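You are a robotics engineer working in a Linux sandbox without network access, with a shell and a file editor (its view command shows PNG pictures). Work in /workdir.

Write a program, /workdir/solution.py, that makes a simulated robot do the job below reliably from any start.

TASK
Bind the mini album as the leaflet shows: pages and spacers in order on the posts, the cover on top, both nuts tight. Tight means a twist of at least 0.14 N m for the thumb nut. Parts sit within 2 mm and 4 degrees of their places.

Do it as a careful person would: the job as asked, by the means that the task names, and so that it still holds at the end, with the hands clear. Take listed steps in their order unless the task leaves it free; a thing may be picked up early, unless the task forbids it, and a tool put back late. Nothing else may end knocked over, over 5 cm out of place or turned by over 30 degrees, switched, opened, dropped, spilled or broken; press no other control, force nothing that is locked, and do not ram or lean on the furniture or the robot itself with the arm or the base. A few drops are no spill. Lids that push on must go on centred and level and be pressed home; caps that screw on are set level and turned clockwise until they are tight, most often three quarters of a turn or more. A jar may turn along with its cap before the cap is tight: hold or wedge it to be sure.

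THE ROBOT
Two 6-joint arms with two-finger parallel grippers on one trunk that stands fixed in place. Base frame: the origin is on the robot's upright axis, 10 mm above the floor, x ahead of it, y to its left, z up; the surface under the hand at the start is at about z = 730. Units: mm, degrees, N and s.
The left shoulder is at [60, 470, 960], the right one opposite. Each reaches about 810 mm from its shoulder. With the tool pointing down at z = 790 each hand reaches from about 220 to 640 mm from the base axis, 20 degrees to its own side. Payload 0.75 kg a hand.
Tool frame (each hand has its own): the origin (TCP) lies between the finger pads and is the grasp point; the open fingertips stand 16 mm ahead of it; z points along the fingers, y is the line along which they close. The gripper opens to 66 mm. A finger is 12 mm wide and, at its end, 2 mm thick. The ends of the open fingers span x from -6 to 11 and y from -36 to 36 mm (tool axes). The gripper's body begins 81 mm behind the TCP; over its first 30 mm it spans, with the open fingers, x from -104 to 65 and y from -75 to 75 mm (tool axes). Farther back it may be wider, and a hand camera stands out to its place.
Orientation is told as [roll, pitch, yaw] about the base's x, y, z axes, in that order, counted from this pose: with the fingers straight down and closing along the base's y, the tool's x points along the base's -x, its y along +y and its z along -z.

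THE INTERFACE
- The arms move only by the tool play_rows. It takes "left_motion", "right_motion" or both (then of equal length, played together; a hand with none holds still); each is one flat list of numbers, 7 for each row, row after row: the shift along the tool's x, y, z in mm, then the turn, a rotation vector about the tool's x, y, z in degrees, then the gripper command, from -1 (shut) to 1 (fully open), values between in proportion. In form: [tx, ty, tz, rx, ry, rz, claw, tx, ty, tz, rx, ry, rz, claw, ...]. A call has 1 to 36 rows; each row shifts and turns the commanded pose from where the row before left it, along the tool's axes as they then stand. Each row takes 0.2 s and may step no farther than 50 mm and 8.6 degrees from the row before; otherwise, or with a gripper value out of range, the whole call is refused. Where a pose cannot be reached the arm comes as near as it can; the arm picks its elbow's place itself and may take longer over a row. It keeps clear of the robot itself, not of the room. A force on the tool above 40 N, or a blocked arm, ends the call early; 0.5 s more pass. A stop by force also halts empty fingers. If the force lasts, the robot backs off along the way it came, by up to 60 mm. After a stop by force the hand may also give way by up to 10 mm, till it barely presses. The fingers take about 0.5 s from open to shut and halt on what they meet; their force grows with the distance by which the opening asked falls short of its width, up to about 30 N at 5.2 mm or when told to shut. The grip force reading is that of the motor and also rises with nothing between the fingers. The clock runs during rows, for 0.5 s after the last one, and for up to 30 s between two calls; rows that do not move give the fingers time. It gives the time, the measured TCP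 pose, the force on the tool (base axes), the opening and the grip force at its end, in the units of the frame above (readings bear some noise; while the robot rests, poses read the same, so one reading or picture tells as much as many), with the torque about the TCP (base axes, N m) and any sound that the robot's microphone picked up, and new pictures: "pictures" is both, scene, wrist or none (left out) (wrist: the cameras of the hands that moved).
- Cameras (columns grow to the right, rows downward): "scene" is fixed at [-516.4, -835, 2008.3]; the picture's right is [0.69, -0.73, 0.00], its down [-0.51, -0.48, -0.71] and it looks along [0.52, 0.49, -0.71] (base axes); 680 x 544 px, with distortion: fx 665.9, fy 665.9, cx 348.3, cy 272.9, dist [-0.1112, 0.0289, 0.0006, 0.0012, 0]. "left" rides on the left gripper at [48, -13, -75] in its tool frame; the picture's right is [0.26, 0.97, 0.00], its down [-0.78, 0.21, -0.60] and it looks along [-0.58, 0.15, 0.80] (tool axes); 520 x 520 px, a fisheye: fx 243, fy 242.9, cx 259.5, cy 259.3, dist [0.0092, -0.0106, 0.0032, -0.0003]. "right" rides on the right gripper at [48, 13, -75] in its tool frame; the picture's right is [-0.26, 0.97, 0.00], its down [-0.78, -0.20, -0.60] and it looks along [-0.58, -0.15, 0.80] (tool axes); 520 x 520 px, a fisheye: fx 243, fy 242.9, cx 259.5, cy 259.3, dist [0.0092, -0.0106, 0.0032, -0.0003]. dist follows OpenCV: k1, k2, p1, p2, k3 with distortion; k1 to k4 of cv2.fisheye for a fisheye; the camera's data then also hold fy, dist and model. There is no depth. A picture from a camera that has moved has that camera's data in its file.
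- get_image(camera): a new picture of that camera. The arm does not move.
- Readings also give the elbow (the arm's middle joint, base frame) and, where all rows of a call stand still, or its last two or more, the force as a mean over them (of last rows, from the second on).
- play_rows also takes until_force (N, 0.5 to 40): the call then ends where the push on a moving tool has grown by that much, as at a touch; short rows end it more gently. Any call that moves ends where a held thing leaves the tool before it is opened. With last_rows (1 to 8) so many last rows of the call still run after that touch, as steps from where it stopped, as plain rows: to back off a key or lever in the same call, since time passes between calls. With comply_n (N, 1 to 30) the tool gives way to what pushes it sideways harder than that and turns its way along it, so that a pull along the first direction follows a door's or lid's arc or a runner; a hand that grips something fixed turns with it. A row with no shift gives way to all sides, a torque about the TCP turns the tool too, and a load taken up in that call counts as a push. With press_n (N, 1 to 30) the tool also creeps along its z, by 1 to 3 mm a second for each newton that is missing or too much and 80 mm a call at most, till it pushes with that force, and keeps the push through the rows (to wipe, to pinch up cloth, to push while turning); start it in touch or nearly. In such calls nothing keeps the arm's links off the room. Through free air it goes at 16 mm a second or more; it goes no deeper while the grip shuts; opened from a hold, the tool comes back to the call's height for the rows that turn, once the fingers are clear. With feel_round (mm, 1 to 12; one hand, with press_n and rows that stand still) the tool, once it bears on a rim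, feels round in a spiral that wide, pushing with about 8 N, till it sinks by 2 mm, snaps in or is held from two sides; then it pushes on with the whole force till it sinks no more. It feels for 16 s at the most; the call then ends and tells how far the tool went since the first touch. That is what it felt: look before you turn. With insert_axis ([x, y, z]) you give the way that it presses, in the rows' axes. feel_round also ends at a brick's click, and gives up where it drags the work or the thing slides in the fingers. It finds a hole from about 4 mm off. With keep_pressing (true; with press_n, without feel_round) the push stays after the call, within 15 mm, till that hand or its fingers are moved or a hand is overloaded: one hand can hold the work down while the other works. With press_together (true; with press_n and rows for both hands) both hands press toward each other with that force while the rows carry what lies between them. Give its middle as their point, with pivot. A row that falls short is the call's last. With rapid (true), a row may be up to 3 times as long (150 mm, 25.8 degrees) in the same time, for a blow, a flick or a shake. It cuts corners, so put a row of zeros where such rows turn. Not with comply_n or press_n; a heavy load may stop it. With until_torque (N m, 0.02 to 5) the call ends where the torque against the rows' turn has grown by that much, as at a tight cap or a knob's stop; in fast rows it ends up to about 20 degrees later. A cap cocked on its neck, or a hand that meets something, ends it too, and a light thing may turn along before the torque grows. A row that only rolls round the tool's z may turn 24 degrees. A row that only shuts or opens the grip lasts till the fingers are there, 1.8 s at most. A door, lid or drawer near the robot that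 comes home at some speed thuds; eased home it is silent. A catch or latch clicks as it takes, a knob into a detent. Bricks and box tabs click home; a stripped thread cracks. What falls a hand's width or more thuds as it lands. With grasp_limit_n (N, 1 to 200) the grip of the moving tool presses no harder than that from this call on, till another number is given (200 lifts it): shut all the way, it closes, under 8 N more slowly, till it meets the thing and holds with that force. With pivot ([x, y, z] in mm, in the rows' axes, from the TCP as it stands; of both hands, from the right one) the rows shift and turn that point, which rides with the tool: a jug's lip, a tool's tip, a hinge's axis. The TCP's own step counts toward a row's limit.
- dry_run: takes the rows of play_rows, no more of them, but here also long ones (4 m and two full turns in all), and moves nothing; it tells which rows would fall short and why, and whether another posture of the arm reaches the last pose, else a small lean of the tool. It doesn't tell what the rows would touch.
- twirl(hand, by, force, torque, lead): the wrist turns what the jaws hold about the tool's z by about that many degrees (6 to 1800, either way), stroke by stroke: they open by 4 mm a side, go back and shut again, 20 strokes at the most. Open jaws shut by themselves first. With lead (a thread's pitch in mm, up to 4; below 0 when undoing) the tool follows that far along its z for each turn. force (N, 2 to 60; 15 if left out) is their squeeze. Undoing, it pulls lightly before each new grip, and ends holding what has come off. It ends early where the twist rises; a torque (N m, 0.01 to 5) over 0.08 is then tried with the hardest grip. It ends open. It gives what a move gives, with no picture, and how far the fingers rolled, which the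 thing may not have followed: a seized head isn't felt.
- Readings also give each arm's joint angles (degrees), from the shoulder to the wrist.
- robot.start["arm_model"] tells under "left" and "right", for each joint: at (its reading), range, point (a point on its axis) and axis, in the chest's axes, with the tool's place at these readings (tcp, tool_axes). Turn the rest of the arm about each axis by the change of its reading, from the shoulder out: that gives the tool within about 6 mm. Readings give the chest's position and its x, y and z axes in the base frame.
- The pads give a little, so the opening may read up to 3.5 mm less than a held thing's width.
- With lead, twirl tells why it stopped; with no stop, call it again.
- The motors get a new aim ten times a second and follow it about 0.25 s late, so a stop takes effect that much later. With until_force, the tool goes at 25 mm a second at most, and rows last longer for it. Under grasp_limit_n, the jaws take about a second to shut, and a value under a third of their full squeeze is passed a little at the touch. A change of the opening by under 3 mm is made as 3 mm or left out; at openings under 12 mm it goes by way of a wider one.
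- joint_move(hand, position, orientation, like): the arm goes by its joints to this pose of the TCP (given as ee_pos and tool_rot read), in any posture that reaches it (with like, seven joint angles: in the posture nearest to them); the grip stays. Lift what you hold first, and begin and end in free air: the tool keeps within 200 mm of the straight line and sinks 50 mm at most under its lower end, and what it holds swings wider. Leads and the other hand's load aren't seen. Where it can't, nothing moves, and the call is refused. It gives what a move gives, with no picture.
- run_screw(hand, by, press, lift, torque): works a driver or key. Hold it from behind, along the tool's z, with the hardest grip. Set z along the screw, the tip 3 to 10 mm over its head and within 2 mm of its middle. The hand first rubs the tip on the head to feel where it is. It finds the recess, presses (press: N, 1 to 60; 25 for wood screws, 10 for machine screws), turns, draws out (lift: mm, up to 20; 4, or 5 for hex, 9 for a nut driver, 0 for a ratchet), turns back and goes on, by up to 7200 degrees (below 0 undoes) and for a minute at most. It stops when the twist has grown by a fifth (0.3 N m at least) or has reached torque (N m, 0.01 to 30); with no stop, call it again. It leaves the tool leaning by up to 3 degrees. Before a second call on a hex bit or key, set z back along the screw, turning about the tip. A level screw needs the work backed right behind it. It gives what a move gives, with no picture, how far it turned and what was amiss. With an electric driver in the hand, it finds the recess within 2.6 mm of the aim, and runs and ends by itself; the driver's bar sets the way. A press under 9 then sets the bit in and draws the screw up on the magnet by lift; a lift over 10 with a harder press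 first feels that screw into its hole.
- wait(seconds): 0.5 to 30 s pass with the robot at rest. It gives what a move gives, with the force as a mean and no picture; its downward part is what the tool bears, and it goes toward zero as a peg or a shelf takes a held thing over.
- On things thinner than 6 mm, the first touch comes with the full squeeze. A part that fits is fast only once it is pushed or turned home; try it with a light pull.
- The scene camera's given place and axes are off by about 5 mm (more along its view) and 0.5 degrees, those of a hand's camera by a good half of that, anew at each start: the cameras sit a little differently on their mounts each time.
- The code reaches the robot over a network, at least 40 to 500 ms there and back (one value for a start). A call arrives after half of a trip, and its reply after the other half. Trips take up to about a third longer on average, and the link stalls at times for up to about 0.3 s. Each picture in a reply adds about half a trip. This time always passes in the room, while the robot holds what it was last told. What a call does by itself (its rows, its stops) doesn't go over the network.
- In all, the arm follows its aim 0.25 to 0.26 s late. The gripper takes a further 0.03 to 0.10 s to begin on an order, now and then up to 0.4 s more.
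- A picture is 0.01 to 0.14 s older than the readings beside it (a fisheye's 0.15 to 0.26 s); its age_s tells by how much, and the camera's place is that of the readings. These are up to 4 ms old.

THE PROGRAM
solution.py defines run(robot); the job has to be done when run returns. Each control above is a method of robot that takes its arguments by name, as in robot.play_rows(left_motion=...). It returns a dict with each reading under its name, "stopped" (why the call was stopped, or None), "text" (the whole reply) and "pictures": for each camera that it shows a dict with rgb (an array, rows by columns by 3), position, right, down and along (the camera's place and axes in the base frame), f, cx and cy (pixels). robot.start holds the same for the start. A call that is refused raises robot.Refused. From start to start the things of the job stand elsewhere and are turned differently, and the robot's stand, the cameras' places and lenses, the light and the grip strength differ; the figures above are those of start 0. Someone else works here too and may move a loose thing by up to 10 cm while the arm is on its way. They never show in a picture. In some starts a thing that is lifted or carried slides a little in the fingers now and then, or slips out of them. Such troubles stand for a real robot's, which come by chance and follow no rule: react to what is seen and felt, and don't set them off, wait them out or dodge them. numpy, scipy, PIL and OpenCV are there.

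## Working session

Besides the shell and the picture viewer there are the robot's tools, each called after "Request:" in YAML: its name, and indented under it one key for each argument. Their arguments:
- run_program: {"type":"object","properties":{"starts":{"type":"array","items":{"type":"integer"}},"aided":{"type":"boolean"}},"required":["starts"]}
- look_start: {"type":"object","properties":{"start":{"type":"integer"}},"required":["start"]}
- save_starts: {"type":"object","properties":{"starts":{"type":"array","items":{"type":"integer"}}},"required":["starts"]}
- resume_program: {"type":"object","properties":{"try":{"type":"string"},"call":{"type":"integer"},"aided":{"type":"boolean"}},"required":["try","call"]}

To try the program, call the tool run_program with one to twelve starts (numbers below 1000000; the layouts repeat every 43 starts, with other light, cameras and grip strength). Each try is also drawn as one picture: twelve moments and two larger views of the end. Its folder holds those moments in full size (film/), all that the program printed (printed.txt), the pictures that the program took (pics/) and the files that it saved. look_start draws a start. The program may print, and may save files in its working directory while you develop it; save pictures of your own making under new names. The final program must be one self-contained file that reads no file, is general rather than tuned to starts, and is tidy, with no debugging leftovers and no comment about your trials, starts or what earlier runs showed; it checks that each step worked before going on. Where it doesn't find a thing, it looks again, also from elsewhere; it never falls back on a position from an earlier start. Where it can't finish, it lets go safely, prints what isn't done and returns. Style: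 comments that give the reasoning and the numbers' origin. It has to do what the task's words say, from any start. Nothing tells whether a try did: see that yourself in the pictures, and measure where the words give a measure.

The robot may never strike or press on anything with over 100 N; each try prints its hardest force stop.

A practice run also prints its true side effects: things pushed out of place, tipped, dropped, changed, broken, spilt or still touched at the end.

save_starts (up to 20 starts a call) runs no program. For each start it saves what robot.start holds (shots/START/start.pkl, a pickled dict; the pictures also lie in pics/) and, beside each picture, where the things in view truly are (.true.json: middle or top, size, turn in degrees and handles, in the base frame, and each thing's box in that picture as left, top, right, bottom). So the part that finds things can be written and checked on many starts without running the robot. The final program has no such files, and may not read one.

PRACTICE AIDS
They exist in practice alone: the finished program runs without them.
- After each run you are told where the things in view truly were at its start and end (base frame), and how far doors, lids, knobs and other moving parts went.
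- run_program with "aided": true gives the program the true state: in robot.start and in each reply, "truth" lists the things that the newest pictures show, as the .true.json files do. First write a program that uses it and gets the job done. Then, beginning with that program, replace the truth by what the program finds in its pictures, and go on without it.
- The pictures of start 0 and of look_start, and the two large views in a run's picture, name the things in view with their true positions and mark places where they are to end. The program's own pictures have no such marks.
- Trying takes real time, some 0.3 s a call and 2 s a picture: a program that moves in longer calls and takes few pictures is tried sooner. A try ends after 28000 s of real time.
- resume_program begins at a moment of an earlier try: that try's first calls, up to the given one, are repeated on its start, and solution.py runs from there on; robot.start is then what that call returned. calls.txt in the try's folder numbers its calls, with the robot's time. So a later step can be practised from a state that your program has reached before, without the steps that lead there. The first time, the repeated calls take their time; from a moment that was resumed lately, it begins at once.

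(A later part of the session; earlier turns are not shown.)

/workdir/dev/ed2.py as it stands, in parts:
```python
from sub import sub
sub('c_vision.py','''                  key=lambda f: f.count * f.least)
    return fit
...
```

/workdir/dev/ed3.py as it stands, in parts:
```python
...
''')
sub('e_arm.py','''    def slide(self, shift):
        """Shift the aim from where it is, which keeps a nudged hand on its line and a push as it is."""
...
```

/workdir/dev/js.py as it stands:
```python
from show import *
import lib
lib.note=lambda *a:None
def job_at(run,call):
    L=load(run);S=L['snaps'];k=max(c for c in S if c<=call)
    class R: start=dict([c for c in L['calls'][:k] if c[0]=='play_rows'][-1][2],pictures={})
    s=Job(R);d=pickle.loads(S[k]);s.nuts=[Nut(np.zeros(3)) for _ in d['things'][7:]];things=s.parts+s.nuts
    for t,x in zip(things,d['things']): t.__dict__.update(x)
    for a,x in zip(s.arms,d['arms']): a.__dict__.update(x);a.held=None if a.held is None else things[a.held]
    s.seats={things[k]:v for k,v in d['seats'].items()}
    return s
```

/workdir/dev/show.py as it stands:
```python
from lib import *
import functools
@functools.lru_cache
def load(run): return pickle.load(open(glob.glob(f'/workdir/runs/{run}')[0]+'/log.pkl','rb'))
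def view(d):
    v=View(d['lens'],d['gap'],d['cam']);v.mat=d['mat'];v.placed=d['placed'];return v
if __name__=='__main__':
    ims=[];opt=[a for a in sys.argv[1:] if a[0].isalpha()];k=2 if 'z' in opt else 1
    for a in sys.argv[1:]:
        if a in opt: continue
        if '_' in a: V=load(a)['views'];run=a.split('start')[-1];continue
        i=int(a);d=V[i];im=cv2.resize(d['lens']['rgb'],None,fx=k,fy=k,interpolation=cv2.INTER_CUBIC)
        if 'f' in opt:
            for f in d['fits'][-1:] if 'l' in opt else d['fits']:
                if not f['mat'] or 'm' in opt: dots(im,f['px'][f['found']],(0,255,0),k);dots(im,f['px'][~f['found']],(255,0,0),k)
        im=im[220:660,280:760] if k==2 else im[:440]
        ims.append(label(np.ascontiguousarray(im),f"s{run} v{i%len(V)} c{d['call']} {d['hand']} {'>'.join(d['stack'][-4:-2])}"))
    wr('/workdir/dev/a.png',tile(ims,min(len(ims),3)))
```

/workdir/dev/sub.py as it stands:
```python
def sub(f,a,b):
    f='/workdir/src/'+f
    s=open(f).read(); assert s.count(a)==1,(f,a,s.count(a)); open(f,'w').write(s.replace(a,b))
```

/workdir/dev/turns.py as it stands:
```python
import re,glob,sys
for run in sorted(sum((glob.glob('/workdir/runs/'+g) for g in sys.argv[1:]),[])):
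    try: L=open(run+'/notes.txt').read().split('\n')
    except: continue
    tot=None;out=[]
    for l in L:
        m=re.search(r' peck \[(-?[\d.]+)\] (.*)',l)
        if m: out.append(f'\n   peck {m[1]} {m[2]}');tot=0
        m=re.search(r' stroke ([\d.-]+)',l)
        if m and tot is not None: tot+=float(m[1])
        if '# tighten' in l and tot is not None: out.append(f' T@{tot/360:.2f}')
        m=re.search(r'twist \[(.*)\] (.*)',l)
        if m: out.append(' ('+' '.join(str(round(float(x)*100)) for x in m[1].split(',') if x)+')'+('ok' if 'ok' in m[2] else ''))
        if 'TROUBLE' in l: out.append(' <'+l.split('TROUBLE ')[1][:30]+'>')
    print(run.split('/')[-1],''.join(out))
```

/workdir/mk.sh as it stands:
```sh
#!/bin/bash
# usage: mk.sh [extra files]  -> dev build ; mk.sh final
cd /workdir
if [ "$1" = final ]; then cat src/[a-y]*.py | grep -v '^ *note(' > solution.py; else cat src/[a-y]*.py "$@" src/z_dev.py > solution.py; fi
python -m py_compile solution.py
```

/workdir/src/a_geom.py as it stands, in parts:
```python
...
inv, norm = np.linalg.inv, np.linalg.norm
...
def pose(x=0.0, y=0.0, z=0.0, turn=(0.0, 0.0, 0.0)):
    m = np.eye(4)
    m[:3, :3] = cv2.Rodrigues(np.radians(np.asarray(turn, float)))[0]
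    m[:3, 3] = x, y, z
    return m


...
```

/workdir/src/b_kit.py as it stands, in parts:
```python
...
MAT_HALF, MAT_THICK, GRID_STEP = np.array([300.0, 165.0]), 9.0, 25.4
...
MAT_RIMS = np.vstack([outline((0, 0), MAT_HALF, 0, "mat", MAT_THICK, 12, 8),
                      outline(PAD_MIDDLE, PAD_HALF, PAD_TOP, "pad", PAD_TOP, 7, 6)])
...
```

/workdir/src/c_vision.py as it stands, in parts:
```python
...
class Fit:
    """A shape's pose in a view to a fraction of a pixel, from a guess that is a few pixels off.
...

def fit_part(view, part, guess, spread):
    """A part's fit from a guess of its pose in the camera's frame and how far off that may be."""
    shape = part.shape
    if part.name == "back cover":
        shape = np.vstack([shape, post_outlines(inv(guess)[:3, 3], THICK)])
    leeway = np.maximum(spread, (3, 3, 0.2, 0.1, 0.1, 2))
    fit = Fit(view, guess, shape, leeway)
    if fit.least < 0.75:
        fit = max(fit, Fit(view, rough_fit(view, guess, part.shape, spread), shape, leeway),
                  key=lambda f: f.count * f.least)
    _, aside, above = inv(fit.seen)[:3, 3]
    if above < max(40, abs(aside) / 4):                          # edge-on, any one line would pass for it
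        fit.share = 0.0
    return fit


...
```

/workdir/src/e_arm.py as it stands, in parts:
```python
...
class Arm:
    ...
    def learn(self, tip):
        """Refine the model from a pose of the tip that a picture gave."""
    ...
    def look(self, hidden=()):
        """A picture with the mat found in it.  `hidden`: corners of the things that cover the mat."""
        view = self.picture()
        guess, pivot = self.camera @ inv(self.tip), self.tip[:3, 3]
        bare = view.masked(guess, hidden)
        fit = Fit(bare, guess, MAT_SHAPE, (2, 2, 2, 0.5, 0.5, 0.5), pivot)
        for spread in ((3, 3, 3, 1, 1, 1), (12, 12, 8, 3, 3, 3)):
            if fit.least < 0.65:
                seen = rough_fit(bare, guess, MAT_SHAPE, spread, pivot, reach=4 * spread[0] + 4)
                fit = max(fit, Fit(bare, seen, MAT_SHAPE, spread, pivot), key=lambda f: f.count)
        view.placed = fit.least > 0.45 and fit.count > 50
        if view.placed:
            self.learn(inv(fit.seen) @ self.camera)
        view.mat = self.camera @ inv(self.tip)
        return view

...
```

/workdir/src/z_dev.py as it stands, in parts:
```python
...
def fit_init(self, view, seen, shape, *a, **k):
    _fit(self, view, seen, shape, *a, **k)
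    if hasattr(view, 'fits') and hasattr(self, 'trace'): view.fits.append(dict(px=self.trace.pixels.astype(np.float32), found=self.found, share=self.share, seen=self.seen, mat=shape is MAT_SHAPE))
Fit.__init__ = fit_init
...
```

Request:
run_program:
  starts: [23,24,26,27,28,29]

```text
start 23: the program ran to its end; ended at 687 s after 326 calls; force stops 0; side effects: none; picture: runs/052_start23/film.png
truly, at the start (base frame, mm): album back cover middle [424.0, -139.0, 769.0], turned -99.0 degrees; album page middle [438.0, -348.0, 756.0], turned -99.0 degrees; spacer strip middle [337.0, 82.0, 755.0], turned -99.0 degrees; album page middle [412.0, 70.0, 756.0], turned -99.0 degrees; spacer strip middle [274.0, -323.0, 755.0], turned -99.0 degrees; album page middle [501.0, 57.0, 755.0], turned -99.0 degrees; album front cover middle [353.0, -335.0, 755.0], turned -99.0 degrees; thumb nut middle [298.0, 50.0, 752.0], turned -131.0 degrees; thumb nut middle [244.0, -236.0, 752.0], turned -168.0 degrees; album project board middle [364.0, -130.0, 745.0], turned -99.0 degrees; tree layer middle [407.0, -721.0, 795.0], turned -99.0 degrees; album leaflet middle [711.0, -133.0, 869.0], turned -85.0 degrees
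truly, at the end (base frame, mm): album back cover middle [262.0, 6.0, 761.0], turned -101.0 degrees; album page middle [258.0, 6.0, 751.0], turned -101.0 degrees; album page middle [258.0, 6.0, 758.0], turned -101.0 degrees; album page middle [258.0, 7.0, 762.0], turned -101.0 degrees; album front cover middle [261.0, 5.0, 765.0], turned -101.0 degrees; thumb nut middle [290.0, 56.0, 773.0], turned -164.0 degrees; thumb nut middle [269.0, -52.0, 773.0], turned 142.0 degrees; album project board middle [364.0, -129.0, 745.0], turned -99.0 degrees; tree layer middle [407.0, -721.0, 795.0], turned -99.0 degrees; battery light bar middle [362.0, -714.0, 753.0], turned -99.0 degrees; scalloped mount middle [455.0, -728.0, 795.0], turned -99.0 degrees; grass layer middle [505.0, -736.0, 795.0], turned -99.0 degrees; sky layer middle [550.0, -743.0, 795.0], turned -99.0 degrees
Trying again: the right arm was stopped (stopped in row 11 (right hand): the held thing left the tool).
The album is bound and both nuts are tight.

start 24: the program ran to its end; ended at 676 s after 316 calls; force stops 0; side effects: none; picture: runs/052_start24/film.png
truly, at the start (base frame, mm): album back cover middle [507.0, -37.0, 773.0], turned -90.0 degrees; album page middle [552.0, -242.0, 761.0], turned -90.0 degrees; spacer strip middle [388.0, 169.0, 759.0], turned -90.0 degrees; album page middle [464.0, 169.0, 761.0], turned -90.0 degrees; spacer strip middle [386.0, -241.0, 759.0], turned -90.0 degrees; album page middle [554.0, 168.0, 759.0], turned -90.0 degrees; album front cover middle [466.0, -241.0, 759.0], turned -90.0 degrees; thumb nut middle [316.0, 7.0, 757.0], turned 161.0 degrees; thumb nut middle [422.0, -114.0, 757.0], turned 76.0 degrees; album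 project board middle [447.0, -36.0, 749.0], turned -90.0 degrees
truly, at the end (base frame, mm): album back cover middle [315.0, -4.0, 765.0], turned -96.0 degrees; album page middle [312.0, -4.0, 756.0], turned -96.0 degrees; spacer strip middle [333.0, -6.0, 763.0], turned -96.0 degrees; album page middle [312.0, -3.0, 762.0], turned -96.0 degrees; spacer strip middle [333.0, -6.0, 757.0], turned -96.0 degrees; album page middle [312.0, -3.0, 767.0], turned -96.0 degrees; album front cover middle [315.0, -4.0, 770.0], turned -96.0 degrees; thumb nut middle [339.0, 49.0, 778.0], turned 121.0 degrees; battery light bar middle [529.0, -613.0, 758.0], turned -91.0 degrees; tree layer middle [575.0, -613.0, 800.0], turned -91.0 degrees; scalloped mount middle [623.0, -614.0, 800.0], turned -91.0 degrees; album project board middle [447.0, -36.0, 749.0], turned -90.0 degrees; grass layer middle [674.0, -614.0, 800.0], turned -91.0 degrees
Trying again: the back cover is not where it was.
Trying again: the back cover is not where it was.
Trying again: the back cover is not where it was.
Trying again: the back cover is not where it was.
Trying again: the back cover is not where it was.
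Trying again: the back cover is not where it was.
The album is bound and both nuts are tight.

start 26: the program ran to its end; ended at 791 s after 309 calls; force stops 0; side effects: none; picture: runs/052_start26/film.png
truly, at the start (base frame, mm): album back cover middle [479.0, -82.0, 764.0], turned -101.0 degrees; album page middle [486.0, -292.0, 752.0], turned -101.0 degrees; spacer strip middle [400.0, 142.0, 750.0], turned -101.0 degrees; album page middle [475.0, 128.0, 752.0], turned -101.0 degrees; spacer strip middle [323.0, -261.0, 750.0], turned -101.0 degrees; album page middle [564.0, 111.0, 750.0], turned -101.0 degrees; album front cover middle [401.0, -276.0, 750.0], turned -101.0 degrees; thumb nut middle [302.0, -125.0, 747.0], turned 18.0 degrees; thumb nut middle [353.0, 33.0, 747.0], turned -105.0 degrees; album project board middle [420.0, -71.0, 740.0], turned -101.0 degrees; album leaflet middle [753.0, -117.0, 864.0], turned -89.0 degrees
truly, at the end (base frame, mm): album page middle [306.0, 4.0, 747.0], turned -109.0 degrees; album page middle [307.0, 5.0, 753.0], turned -109.0 degrees; album page middle [307.0, 5.0, 757.0], turned -109.0 degrees; album front cover middle [310.0, 4.0, 760.0], turned -108.0 degrees; thumb nut middle [310.0, -54.0, 768.0], turned 23.0 degrees; thumb nut middle [345.0, 50.0, 768.0], turned -151.0 degrees; tree layer middle [448.0, -660.0, 791.0], turned -97.0 degrees; battery light bar middle [402.0, -655.0, 749.0], turned -97.0 degrees; scalloped mount middle [495.0, -666.0, 791.0], turned -97.0 degrees; grass layer middle [546.0, -672.0, 791.0], turned -97.0 degrees; album project board middle [420.0, -70.0, 740.0], turned -101.0 degrees; sky layer middle [591.0, -678.0, 791.0],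 turned -97.0 degrees
The album is bound and both nuts are tight.

start 27: the program ran to its end; ended at 714 s after 305 calls; force stops 0; side effects: none; picture: runs/052_start27/film.png
truly, at the start (base frame, mm): album back cover middle [340.0, 195.0, 770.0], turned -90.0 degrees; album page middle [548.0, -239.0, 766.0], turned -95.0 degrees; spacer strip middle [419.0, 184.0, 764.0], turned -95.0 degrees; album page middle [495.0, 177.0, 766.0], turned -95.0 degrees; spacer strip middle [382.0, -224.0, 764.0], turned -95.0 degrees; album page middle [585.0, 169.0, 764.0], turned -95.0 degrees; album front cover middle [462.0, -231.0, 764.0], turned -95.0 degrees; thumb nut middle [375.0, 61.0, 762.0], turned 142.0 degrees; thumb nut middle [606.0, -226.0, 762.0], turned 172.0 degrees; album project board middle [460.0, -25.0, 754.0], turned -95.0 degrees
truly, at the end (base frame, mm): album back cover middle [336.0, -7.0, 770.0], turned -100.0 degrees; album page middle [333.0, -6.0, 761.0], turned -101.0 degrees; spacer strip middle [354.0, -11.0, 768.0], turned -100.0 degrees; album page middle [333.0, -6.0, 767.0], turned -100.0 degrees; spacer strip middle [354.0, -10.0, 762.0], turned -100.0 degrees; album page middle [333.0, -7.0, 772.0], turned -100.0 degrees; album front cover middle [336.0, -8.0, 774.0], turned -100.0 degrees; thumb nut middle [364.0, 44.0, 783.0], turned 125.0 degrees; thumb nut middle [344.0, -64.0, 783.0], turned -173.0 degrees; battery light bar middle [518.0, -615.0, 763.0], turned -93.0 degrees; tree layer middle [564.0, -617.0, 805.0], turned -93.0 degrees; scalloped mount middle [612.0, -620.0, 805.0], turned -93.0 degrees; grass layer middle [663.0, -623.0, 805.0], turned -93.0 degrees; album project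 board middle [461.0, -25.0, 754.0], turned -95.0 degrees
The album is bound and both nuts are tight.

start 28: the program ran to its end; ended at 803 s after 332 calls; force stops 0; side effects: none; picture: runs/052_start28/film.png
truly, at the start (base frame, mm): album back cover middle [507.0, 26.0, 775.0], turned -100.0 degrees; album page middle [518.0, -183.0, 763.0], turned -100.0 degrees; spacer strip middle [422.0, 248.0, 761.0], turned -100.0 degrees; album page middle [498.0, 236.0, 763.0], turned -100.0 degrees; spacer strip middle [354.0, -156.0, 761.0], turned -100.0 degrees; album page middle [586.0, 221.0, 761.0], turned -100.0 degrees; album front cover middle [433.0, -169.0, 761.0], turned -100.0 degrees; thumb nut middle [310.0, -30.0, 759.0], turned -104.0 degrees; thumb nut middle [353.0, 118.0, 759.0], turned 110.0 degrees; album project board middle [447.0, 36.0, 751.0], turned -100.0 degrees
truly, at the end (base frame, mm): album back cover middle [306.0, 1.0, 767.0], turned -106.0 degrees; album page middle [303.0, 2.0, 758.0], turned -106.0 degrees; spacer strip middle [323.0, -4.0, 765.0], turned -106.0 degrees; album page middle [302.0, 2.0, 764.0], turned -106.0 degrees; spacer strip middle [323.0, -5.0, 759.0], turned -106.0 degrees; album page middle [303.0, 1.0, 768.0], turned -106.0 degrees; album front cover middle [306.0, 0.0, 771.0], turned -106.0 degrees; thumb nut middle [339.0, 49.0, 779.0], turned 64.0 degrees; tree layer middle [510.0, -552.0, 802.0], turned -96.0 degrees; battery light bar middle [463.0, -548.0, 760.0], turned -96.0 degrees; scalloped mount middle [557.0, -557.0, 802.0], turned -96.0 degrees; grass layer middle [608.0, -562.0, 802.0], turned -96.0 degrees; sky layer middle [653.0, -566.0, 802.0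], turned -96.0 degrees; album project board middle [447.0, 36.0, 751.0], turned -100.0 degrees
The album is bound and both nuts are tight.

start 29: the program ran to its end; ended at 706 s after 324 calls; force stops 0; side effects: none; picture: runs/052_start29/film.png
truly, at the start (base frame, mm): album back cover middle [473.0, -1.0, 771.0], turned -104.0 degrees; album page middle [470.0, -211.0, 759.0], turned -104.0 degrees; spacer strip middle [406.0, 227.0, 757.0], turned -104.0 degrees; album page middle [480.0, 208.0, 759.0], turned -104.0 degrees; spacer strip middle [308.0, -172.0, 757.0], turned -104.0 degrees; album page middle [567.0, 187.0, 757.0], turned -104.0 degrees; album front cover middle [386.0, -191.0, 757.0], turned -104.0 degrees; thumb nut middle [291.0, -81.0, 754.0], turned 3.0 degrees; thumb nut middle [293.0, 56.0, 754.0], turned -67.0 degrees; album project board middle [415.0, 13.0, 747.0], turned -104.0 degrees; album leaflet middle [705.0, -132.0, 871.0], turned -97.0 degrees
truly, at the end (base frame, mm): album back cover middle [289.0, 30.0, 763.0], turned -103.0 degrees; album page middle [286.0, 31.0, 753.0], turned -104.0 degrees; album page middle [286.0, 30.0, 760.0], turned -103.0 degrees; album page middle [286.0, 31.0, 764.0], turned -104.0 degrees; album front cover middle [289.0, 30.0, 767.0], turned -103.0 degrees; thumb nut middle [294.0, -28.0, 775.0], turned 14.0 degrees; thumb nut middle [319.0, 79.0, 775.0], turned -156.0 degrees; tree layer middle [414.0, -576.0, 797.0], turned -102.0 degrees; scalloped mount middle [461.0, -586.0, 798.0], turned -102.0 degrees; battery light bar middle [368.0, -567.0, 755.0], turned -102.0 degrees; grass layer middle [511.0, -597.0, 798.0], turned -102.0 degrees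; sky layer middle [555.0, -607.0, 797.0], turned -102.0 degrees; light box case middle [395.0, -782.0, 800.0], turned -102.0 degrees
The album is bound and both nuts are tight.
```

```bash
cd /workdir && python dev/turns.py '052_*' | sed 's/peck.*\]//' | cut -c1-200; grep -E "back cover" runs/052_start24/notes.txt | cut -c1-150 | sed -n 1,14p; cd dev; v=$(grep -m1 TROUBLE ../runs/052_start24/notes.txt | sed 's/.* v\([0-9]*\)\].*/\1/'); python show.py 052_start24 $v -1 052_start28 -1 f
```

```text
052_start23  <the right arm was stopped (sto>
    T@5.89 (17 14 13 14 16 17 20 20 33 25) (27 28)ok
    T@5.92 (7 13 11 15 21 23 25 29 26)ok
052_start24  <the back cover is not where it> <the back cover is not where it> <the back cover is not where it> <the back cover is not where it> <the back cover is not where it> <the back cover is not
    T@5.95 (19 22 18 9 19 26 27)ok
    T@5.97 (23 24 15 22 17 19 25 25 29 23) (26 27)ok
052_start26 
    T@5.87 (18 16 19 21 22 29 26)ok
    T@5.94 (19 22 20 19 18 14 12 10 18 26) (22 28 28)ok
052_start27 
    T@5.87 (16 11 27 24 27)ok
    T@5.91 (17 18 19 20 17 22 23 31 25 28)ok
052_start28 
    T@5.88 (13 15 9 9 16 8 24 26 19 30)ok
    T@6.39 (15 26 30)ok
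052_start29 
    T@5.89 (18 20 22 21 17 18 11 10 10 24) (4 9 7 9 14 18 11 21 20 17) (11 17 16 20 27 25)ok
    T@5.89 (9 17 17 21 20 27 30)ok
[c4 v1]   locate back cover 0.93 0.88 62.47 [-0.3   0.54 -0.02 -0.01 -0.01 -0.13]
[c20 v8]   plan back cover 31.24 ('right', array([ -2.9 ,  60.55,   6.24,  25.03,  -0.03, 178.12]), array([ -28., -120.,    0.,    0.,    0.,    0.]))
[c22 v9]   locate back cover 0.55 0.56 85.64 [-5.4  -0.58 -0.09 -0.   -0.02  0.11]
[c22 v9]   locate back cover 0.54 0.18 81.12 [ 0.34 -0.51 -0.04 -1.36 -0.18  0.13]
[c22 v9]   locate back cover 0.54 0.22 81.13 [ 0.33 -0.51 -0.05 -1.38 -0.18  0.13]
[c22 v9] TROUBLE the back cover is not where it was ['run', 'work', 'g', 'lay_back_cover', 'carry', 'pick']
[c24 v10]   locate back cover 0.57 0.46 81.50 [-4.86 -0.41  0.    0.    0.    0.1 ]
[c24 v10]   locate back cover 0.57 0.48 82.54 [-4.58 -2.32  6.09 -4.74  0.39  0.24]
[c24 v10]   locate back cover 0.49 0.49 73.05 [ -4.04  -7.49  21.72 -13.76   0.61   0.43]
[c24 v10]   find back cover 0.96 0.93 127.11 [-25.91  60.73   6.14   0.75   0.83   0.25]
[c24 v10]   plan back cover inf None
[c24 v10]   plan back cover 97.22 ('left', array([-65.33,  60.58,   4.96,   0.78, -15.17,   0.14]), array([ -64., -112.,    0.,    0.,    0.,    0.]))
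[c26 v11]   locate back cover 0.39 0.16 60.66 [ 1.91 -0.59  0.14 -0.02 -0.04 -0.17]
[c26 v11]   locate back cover 0.56 0.53 86.35 [ 4.13 -0.89  4.28 -2.97 -1.5  -0.44]
```

View /workdir/dev/a.png

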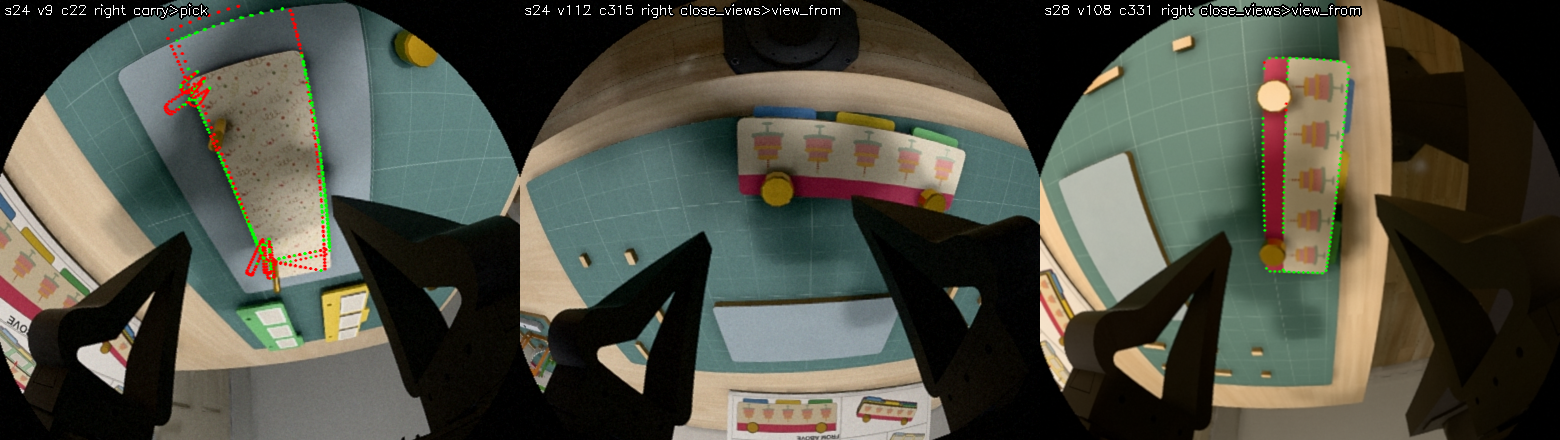

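```bash
cd /workdir && grep -E "back cover" runs/052_start24/notes.txt | cut -c1-150 | sed -n 15,62p | grep -v TROUBLE; cd dev; python show.py 052_start24 10 11 13 f l
```

```text
[c26 v11]   locate back cover 0.56 0.53 86.34 [ 4.13 -0.89  4.28 -2.99 -1.52 -0.45]
[c29 v12]   locate back cover 0.96 0.95 138.34 [ 0.25 -0.06  0.07  0.   -0.05  0.06]
[c29 v12]   plan back cover 102.27 ('left', array([-23.33,  60.7 ,   5.02,   0.81, -29.21,   0.1 ]), array([ -48., -120.,    0.,    0.,    0.,    0.])
[c31 v13]   locate back cover 0.37 0.45 57.50 [ 5.15 -0.45  0.3  -0.01  0.02  0.05]
[c31 v13]   locate back cover 0.50 0.17 72.99 [-0.32 -0.86  2.1   0.44 -1.11 -0.42]
[c31 v13]   locate back cover 0.50 0.17 72.99 [-0.32 -0.86  2.06  0.43 -1.1  -0.42]
[c34 v14]   locate back cover 0.97 0.95 139.00 [-0.05 -0.02  0.07 -0.01 -0.02 -0.05]
[c34 v14]   plan back cover 63.17 ('left', array([-23.39,  60.68,   5.1 ,   0.79, -29.24,   0.05]), array([ -48., -120.,    0.,    0.,    0.,    0.]))
[c36 v15]   locate back cover 0.51 0.14 73.93 [ 1.93 -0.57  0.12 -0.02 -0.04 -0.14]
[c36 v15]   locate back cover 0.31 0.17 45.03 [  0.58  -0.16   7.43 -15.27   0.76   0.55]
[c36 v15]   locate back cover 0.49 0.04 71.35 [-0.05 -0.79  1.51  0.76 -0.73 -0.27]
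[c39 v16]   locate back cover 0.96 0.94 138.52 [ 0.09 -0.03  0.07 -0.03 -0.02 -0.04]
[c39 v16]   plan back cover 83.76 ('left', array([-23.3 ,  60.65,   5.17,   0.76, -29.26,   0.02]), array([ -48., -120.,    0.,    0.,    0.,    0.]))
[c41 v17]   locate back cover 0.50 0.09 72.51 [ 1.88 -0.58  0.17 -0.02 -0.04 -0.12]
[c41 v17]   locate back cover 0.51 0.20 73.53 [-2.08 -0.99  2.7   1.61 -1.42 -0.34]
[c41 v17]   locate back cover 0.48 0.12 70.15 [-0.08 -0.83  1.78  0.59 -1.   -0.27]
[c44 v18]   locate back cover 0.96 0.94 138.20 [ 0.04  0.01  0.05 -0.01 -0.03  0.02]
[c44 v18]   plan back cover 72.93 ('right', array([ -27.94,   60.64,    5.27,  -47.55,    0.98, -173.18]), array([ -48., -120.,    0.,    0.,    0.,  
[c45 v19]   locate back cover 0.67 0.58 97.87 [ 0.2  -0.53  0.37 -0.01 -0.04 -0.22]
[c45 v19]   locate back cover 0.76 0.65 110.74 [ 0.44 -0.13  1.52 -0.59 -0.55 -0.04]
[c45 v19]   locate back cover 0.76 0.65 110.75 [ 0.01 -0.    0.01  0.01  0.   -0.  ]
[c46 v20]   locate back cover 0.44 0.10 67.39 [ 8.89  0.18  0.07  0.01 -0.05 -0.02]
[c46 v20]   locate back cover 0.49 0.58 71.48 [-0.3   0.23 -2.48 -0.26 -2.1   0.02]
[c46 v20]   locate back cover 0.49 0.59 70.42 [-0.24  0.23 -2.43 -0.21 -2.08  0.01]
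[c48 v21]   locate back cover 0.57 0.40 82.14 [ 7.65  0.18  0.07  0.01  0.03 -0.03]
[c48 v21]   locate back cover 0.52 0.57 72.22 [-1.64  2.06 -5.31  2.82 -3.6  -1.46]
[c48 v21]   locate back cover 0.64 0.33 87.87 [17.67  1.78 -5.91  8.56 -0.86 -0.17]
[c48 v21]   find back cover 0.90 0.88 130.62 [ 0.01 60.23  7.38  0.28  0.28  0.12]
[c48 v21]   plan back cover 104.74 ('right', array([  -2.59,   60.22,    6.24,  -25.04,   -0.03, -178.13]), array([ -36., -120.,    0.,    0.,    0., 
[c49 v22]   locate back cover 0.86 0.83 136.78 [-0.05 -0.18 -0.1   0.01  0.01 -0.22]
[c50 v23]   locate back cover 0.80 0.83 128.64 [ 0.1  -0.02 -0.08  0.01 -0.01  0.02]
[c50 v23]   locate back cover 0.80 0.83 128.64 [-0.01  0.   -0.03  0.02 -0.    0.  ]
[c50 v23]   locate back cover 0.80 0.83 128.64 [-0.01  0.   -0.03  0.02 -0.    0.  ]
[c59 v26]   locate back cover 0.86 0.83 133.72 [-0.1  -0.12 -0.19 -0.03 -0.04  0.02]
```

View /workdir/dev/a.png

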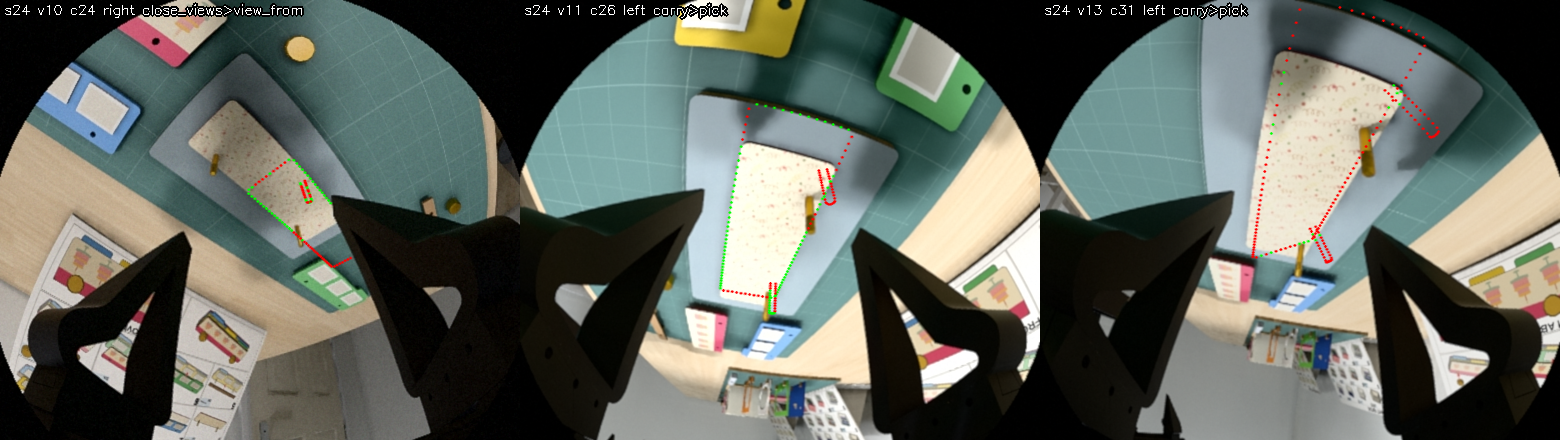

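```bash
cd /workdir/dev && cat > p4.py <<'E'
from js import *
L=load('052_start24')
for i,d in enumerate(L['views'][:23]):
    if d['hand']!='right': continue
    fs=[f for f in d['fits'] if f['mat']]
    print(i,d['stack'][-4:-2],d['placed'],'guess',d['guess'][:3,3].round(),[(round(float(f['share']),2),((inv(f['seen'])@d['cam'])[:3,3]-d['guess'][:3,3]).round(1)) for f in fs])
E
python p4.py
```

```text
1 [] None guess [ 381. -151.  960.] []
9 ['carry', 'pick'] True guess [ 2. 61. 49.] [(0.13, array([-0.7, -0.3, -1.3])), (0.8, array([-10.3,  11.4,  -1. ])), (0.62, array([12.9, 11.3, -1.1]))]
10 ['close_views', 'view_from'] True guess [ 22.  48. 113.] [(0.81, array([ 0.1, -0.8,  0.8]))]
12 ['close_views', 'view_from'] True guess [ -1.  48. 110.] [(0.86, array([-0. , -0.1, -0.2]))]
14 ['close_views', 'view_from'] True guess [  1.  47. 111.] [(0.83, array([-0.2, -0. , -0.3]))]
16 ['close_views', 'view_from'] True guess [ -0.  48. 109.] [(0.83, array([ 0.2, -0.1,  0. ]))]
18 ['close_views', 'view_from'] True guess [ -1.  46. 109.] [(0.84, array([0.7, 1. , 0.3]))]
19 ['carry', 'pick'] True guess [-29.  61.  53.] [(0.86, array([ 0.6, -0.2, -0.2]))]
20 ['carry', 'pick'] True guess [-28.  60.  23.] [(0.72, array([ 0.2,  0.3, -0.4])), (0.73, array([ 0.2,  0.3, -0.4])), (0.85, array([25.7,  0.4, -0.4]))]
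21 ['close_views', 'view_from'] True guess [  2.  50. 113.] [(0.95, array([-0.6, -1. ,  0.2]))]
22 ['carry', 'pick'] True guess [-3. 60. 50.] [(0.94, array([ 0.2,  0.5, -0.2]))]
```

```bash
cd /workdir/dev && cat > p5.py <<'E'
from js import *
from multiprocessing import Pool
def one(run):
    out=[]
    for i,d in enumerate(load(run)['views']):
        if not d['placed']: continue
        v=view(d);piv=(inv(d['mat'])@d['cam'])[:3,3]
        t=time.time()
        c=[Fit(v,d['mat']@pose(GRID_STEP*x,GRID_STEP*y),MAT_RIMS,(.3,.3,.3,.05,.05,.05),piv,(2,)).count for x,y in ((0,0),(1,0),(-1,0),(0,1),(0,-1),(1,1),(-1,1),(1,-1),(-1,-1))]
        out.append((run,i,c[0],max(c[1:]),time.time()-t,norm(piv-d['guess'][:3,3])))
    return out
R=sum(Pool(4).map(one,[r.split('/')[-1] for r in sorted(glob.glob('/workdir/runs/04[48]_*')+glob.glob('/workdir/runs/052_*'))]),[])
A=np.array([r[2:] for r in R]);print(len(A),'true',np.percentile(A[:,0],[0,1,10,50]),'margin',np.percentile(A[:,0]-A[:,1],[0,.5,1,2,10,50]),A[:,2].mean())
for r in sorted(R,key=lambda r:r[2]-r[3])[:14]: print(r[:2],np.array(r[2:]))
print('jumps',[(r[0][4:],r[1],round(r[5])) for r in R if r[5]>9])
E
python p5.py
```

```text
1927 true [ 0.    4.43 29.63 65.87] margin [-38.79  -2.    -1.03  -0.3    3.36  17.45] 0.0244715712388439
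('052_start24', 9) [ 72.63 111.42   0.03  15.37]
('052_start24', 18) [103.95 136.97   0.04   1.27]
('052_start24', 16) [106.67 136.86   0.03   0.27]
('052_start24', 10) [100.84 130.4    0.04   1.12]
('052_start24', 14) [109.21 136.57   0.03   0.36]
('052_start24', 12) [109.91 136.21   0.03   0.26]
('052_start24', 19) [70.58 93.46  0.05  0.66]
('044_start2', 122) [7.08 9.11 0.01 0.2 ]
('048_start16', 105) [0.   2.   0.02 0.35]
('048_start16', 106) [0.   2.   0.02 0.14]
('048_start16', 107) [0.   2.   0.02 0.61]
('048_start16', 108) [0.   2.   0.03 0.37]
('048_start16', 109) [0.   2.   0.02 0.38]
('048_start16', 110) [0.   2.   0.03 0.19]
jumps [('start2', 15, 9), ('start3', 9, 14), ('start19', 7, 16), ('start24', 9, 15), ('start24', 20, 26), ('start26', 2, 10), ('start29', 2, 9)]
```

```bash
cd /workdir/dev && python - <<'E'
from sub import sub
sub('c_vision.py','''def fit_part(view, part, guess, spread):''','''def right_square(view, seen, pivot):
    """The mat's pose, given one that fits its grid.  That may be a square out, which only the rims show."""
    def merit(step):
        fit = Fit(view, seen @ pose(*step), MAT_RIMS, (0.3, 0.3, 0.3, 0.05, 0.05, 0.05), pivot, (2,))
        return fit.count - 8 * any(step)                         # a few points fit by chance

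    return seen @ pose(*max(product((0, GRID_STEP, -GRID_STEP), repeat=2), key=merit))


def fit_part(view, part, guess, spread):''')
sub('e_arm.py','''            self.learn(inv(fit.seen) @ self.camera)
''','''            self.learn(inv(right_square(bare, fit.seen, pivot)) @ self.camera)
''')
sub('z_dev.py',"if hasattr(view, 'fits') and hasattr(self, 'trace'):","if hasattr(view, 'fits') and hasattr(self, 'trace') and shape is not MAT_RIMS:")
E
cd ..; ./mk.sh; df -h /workdir | tail -1
```

```text
/dev/vda        252G  9.2G   72G  12% /
```

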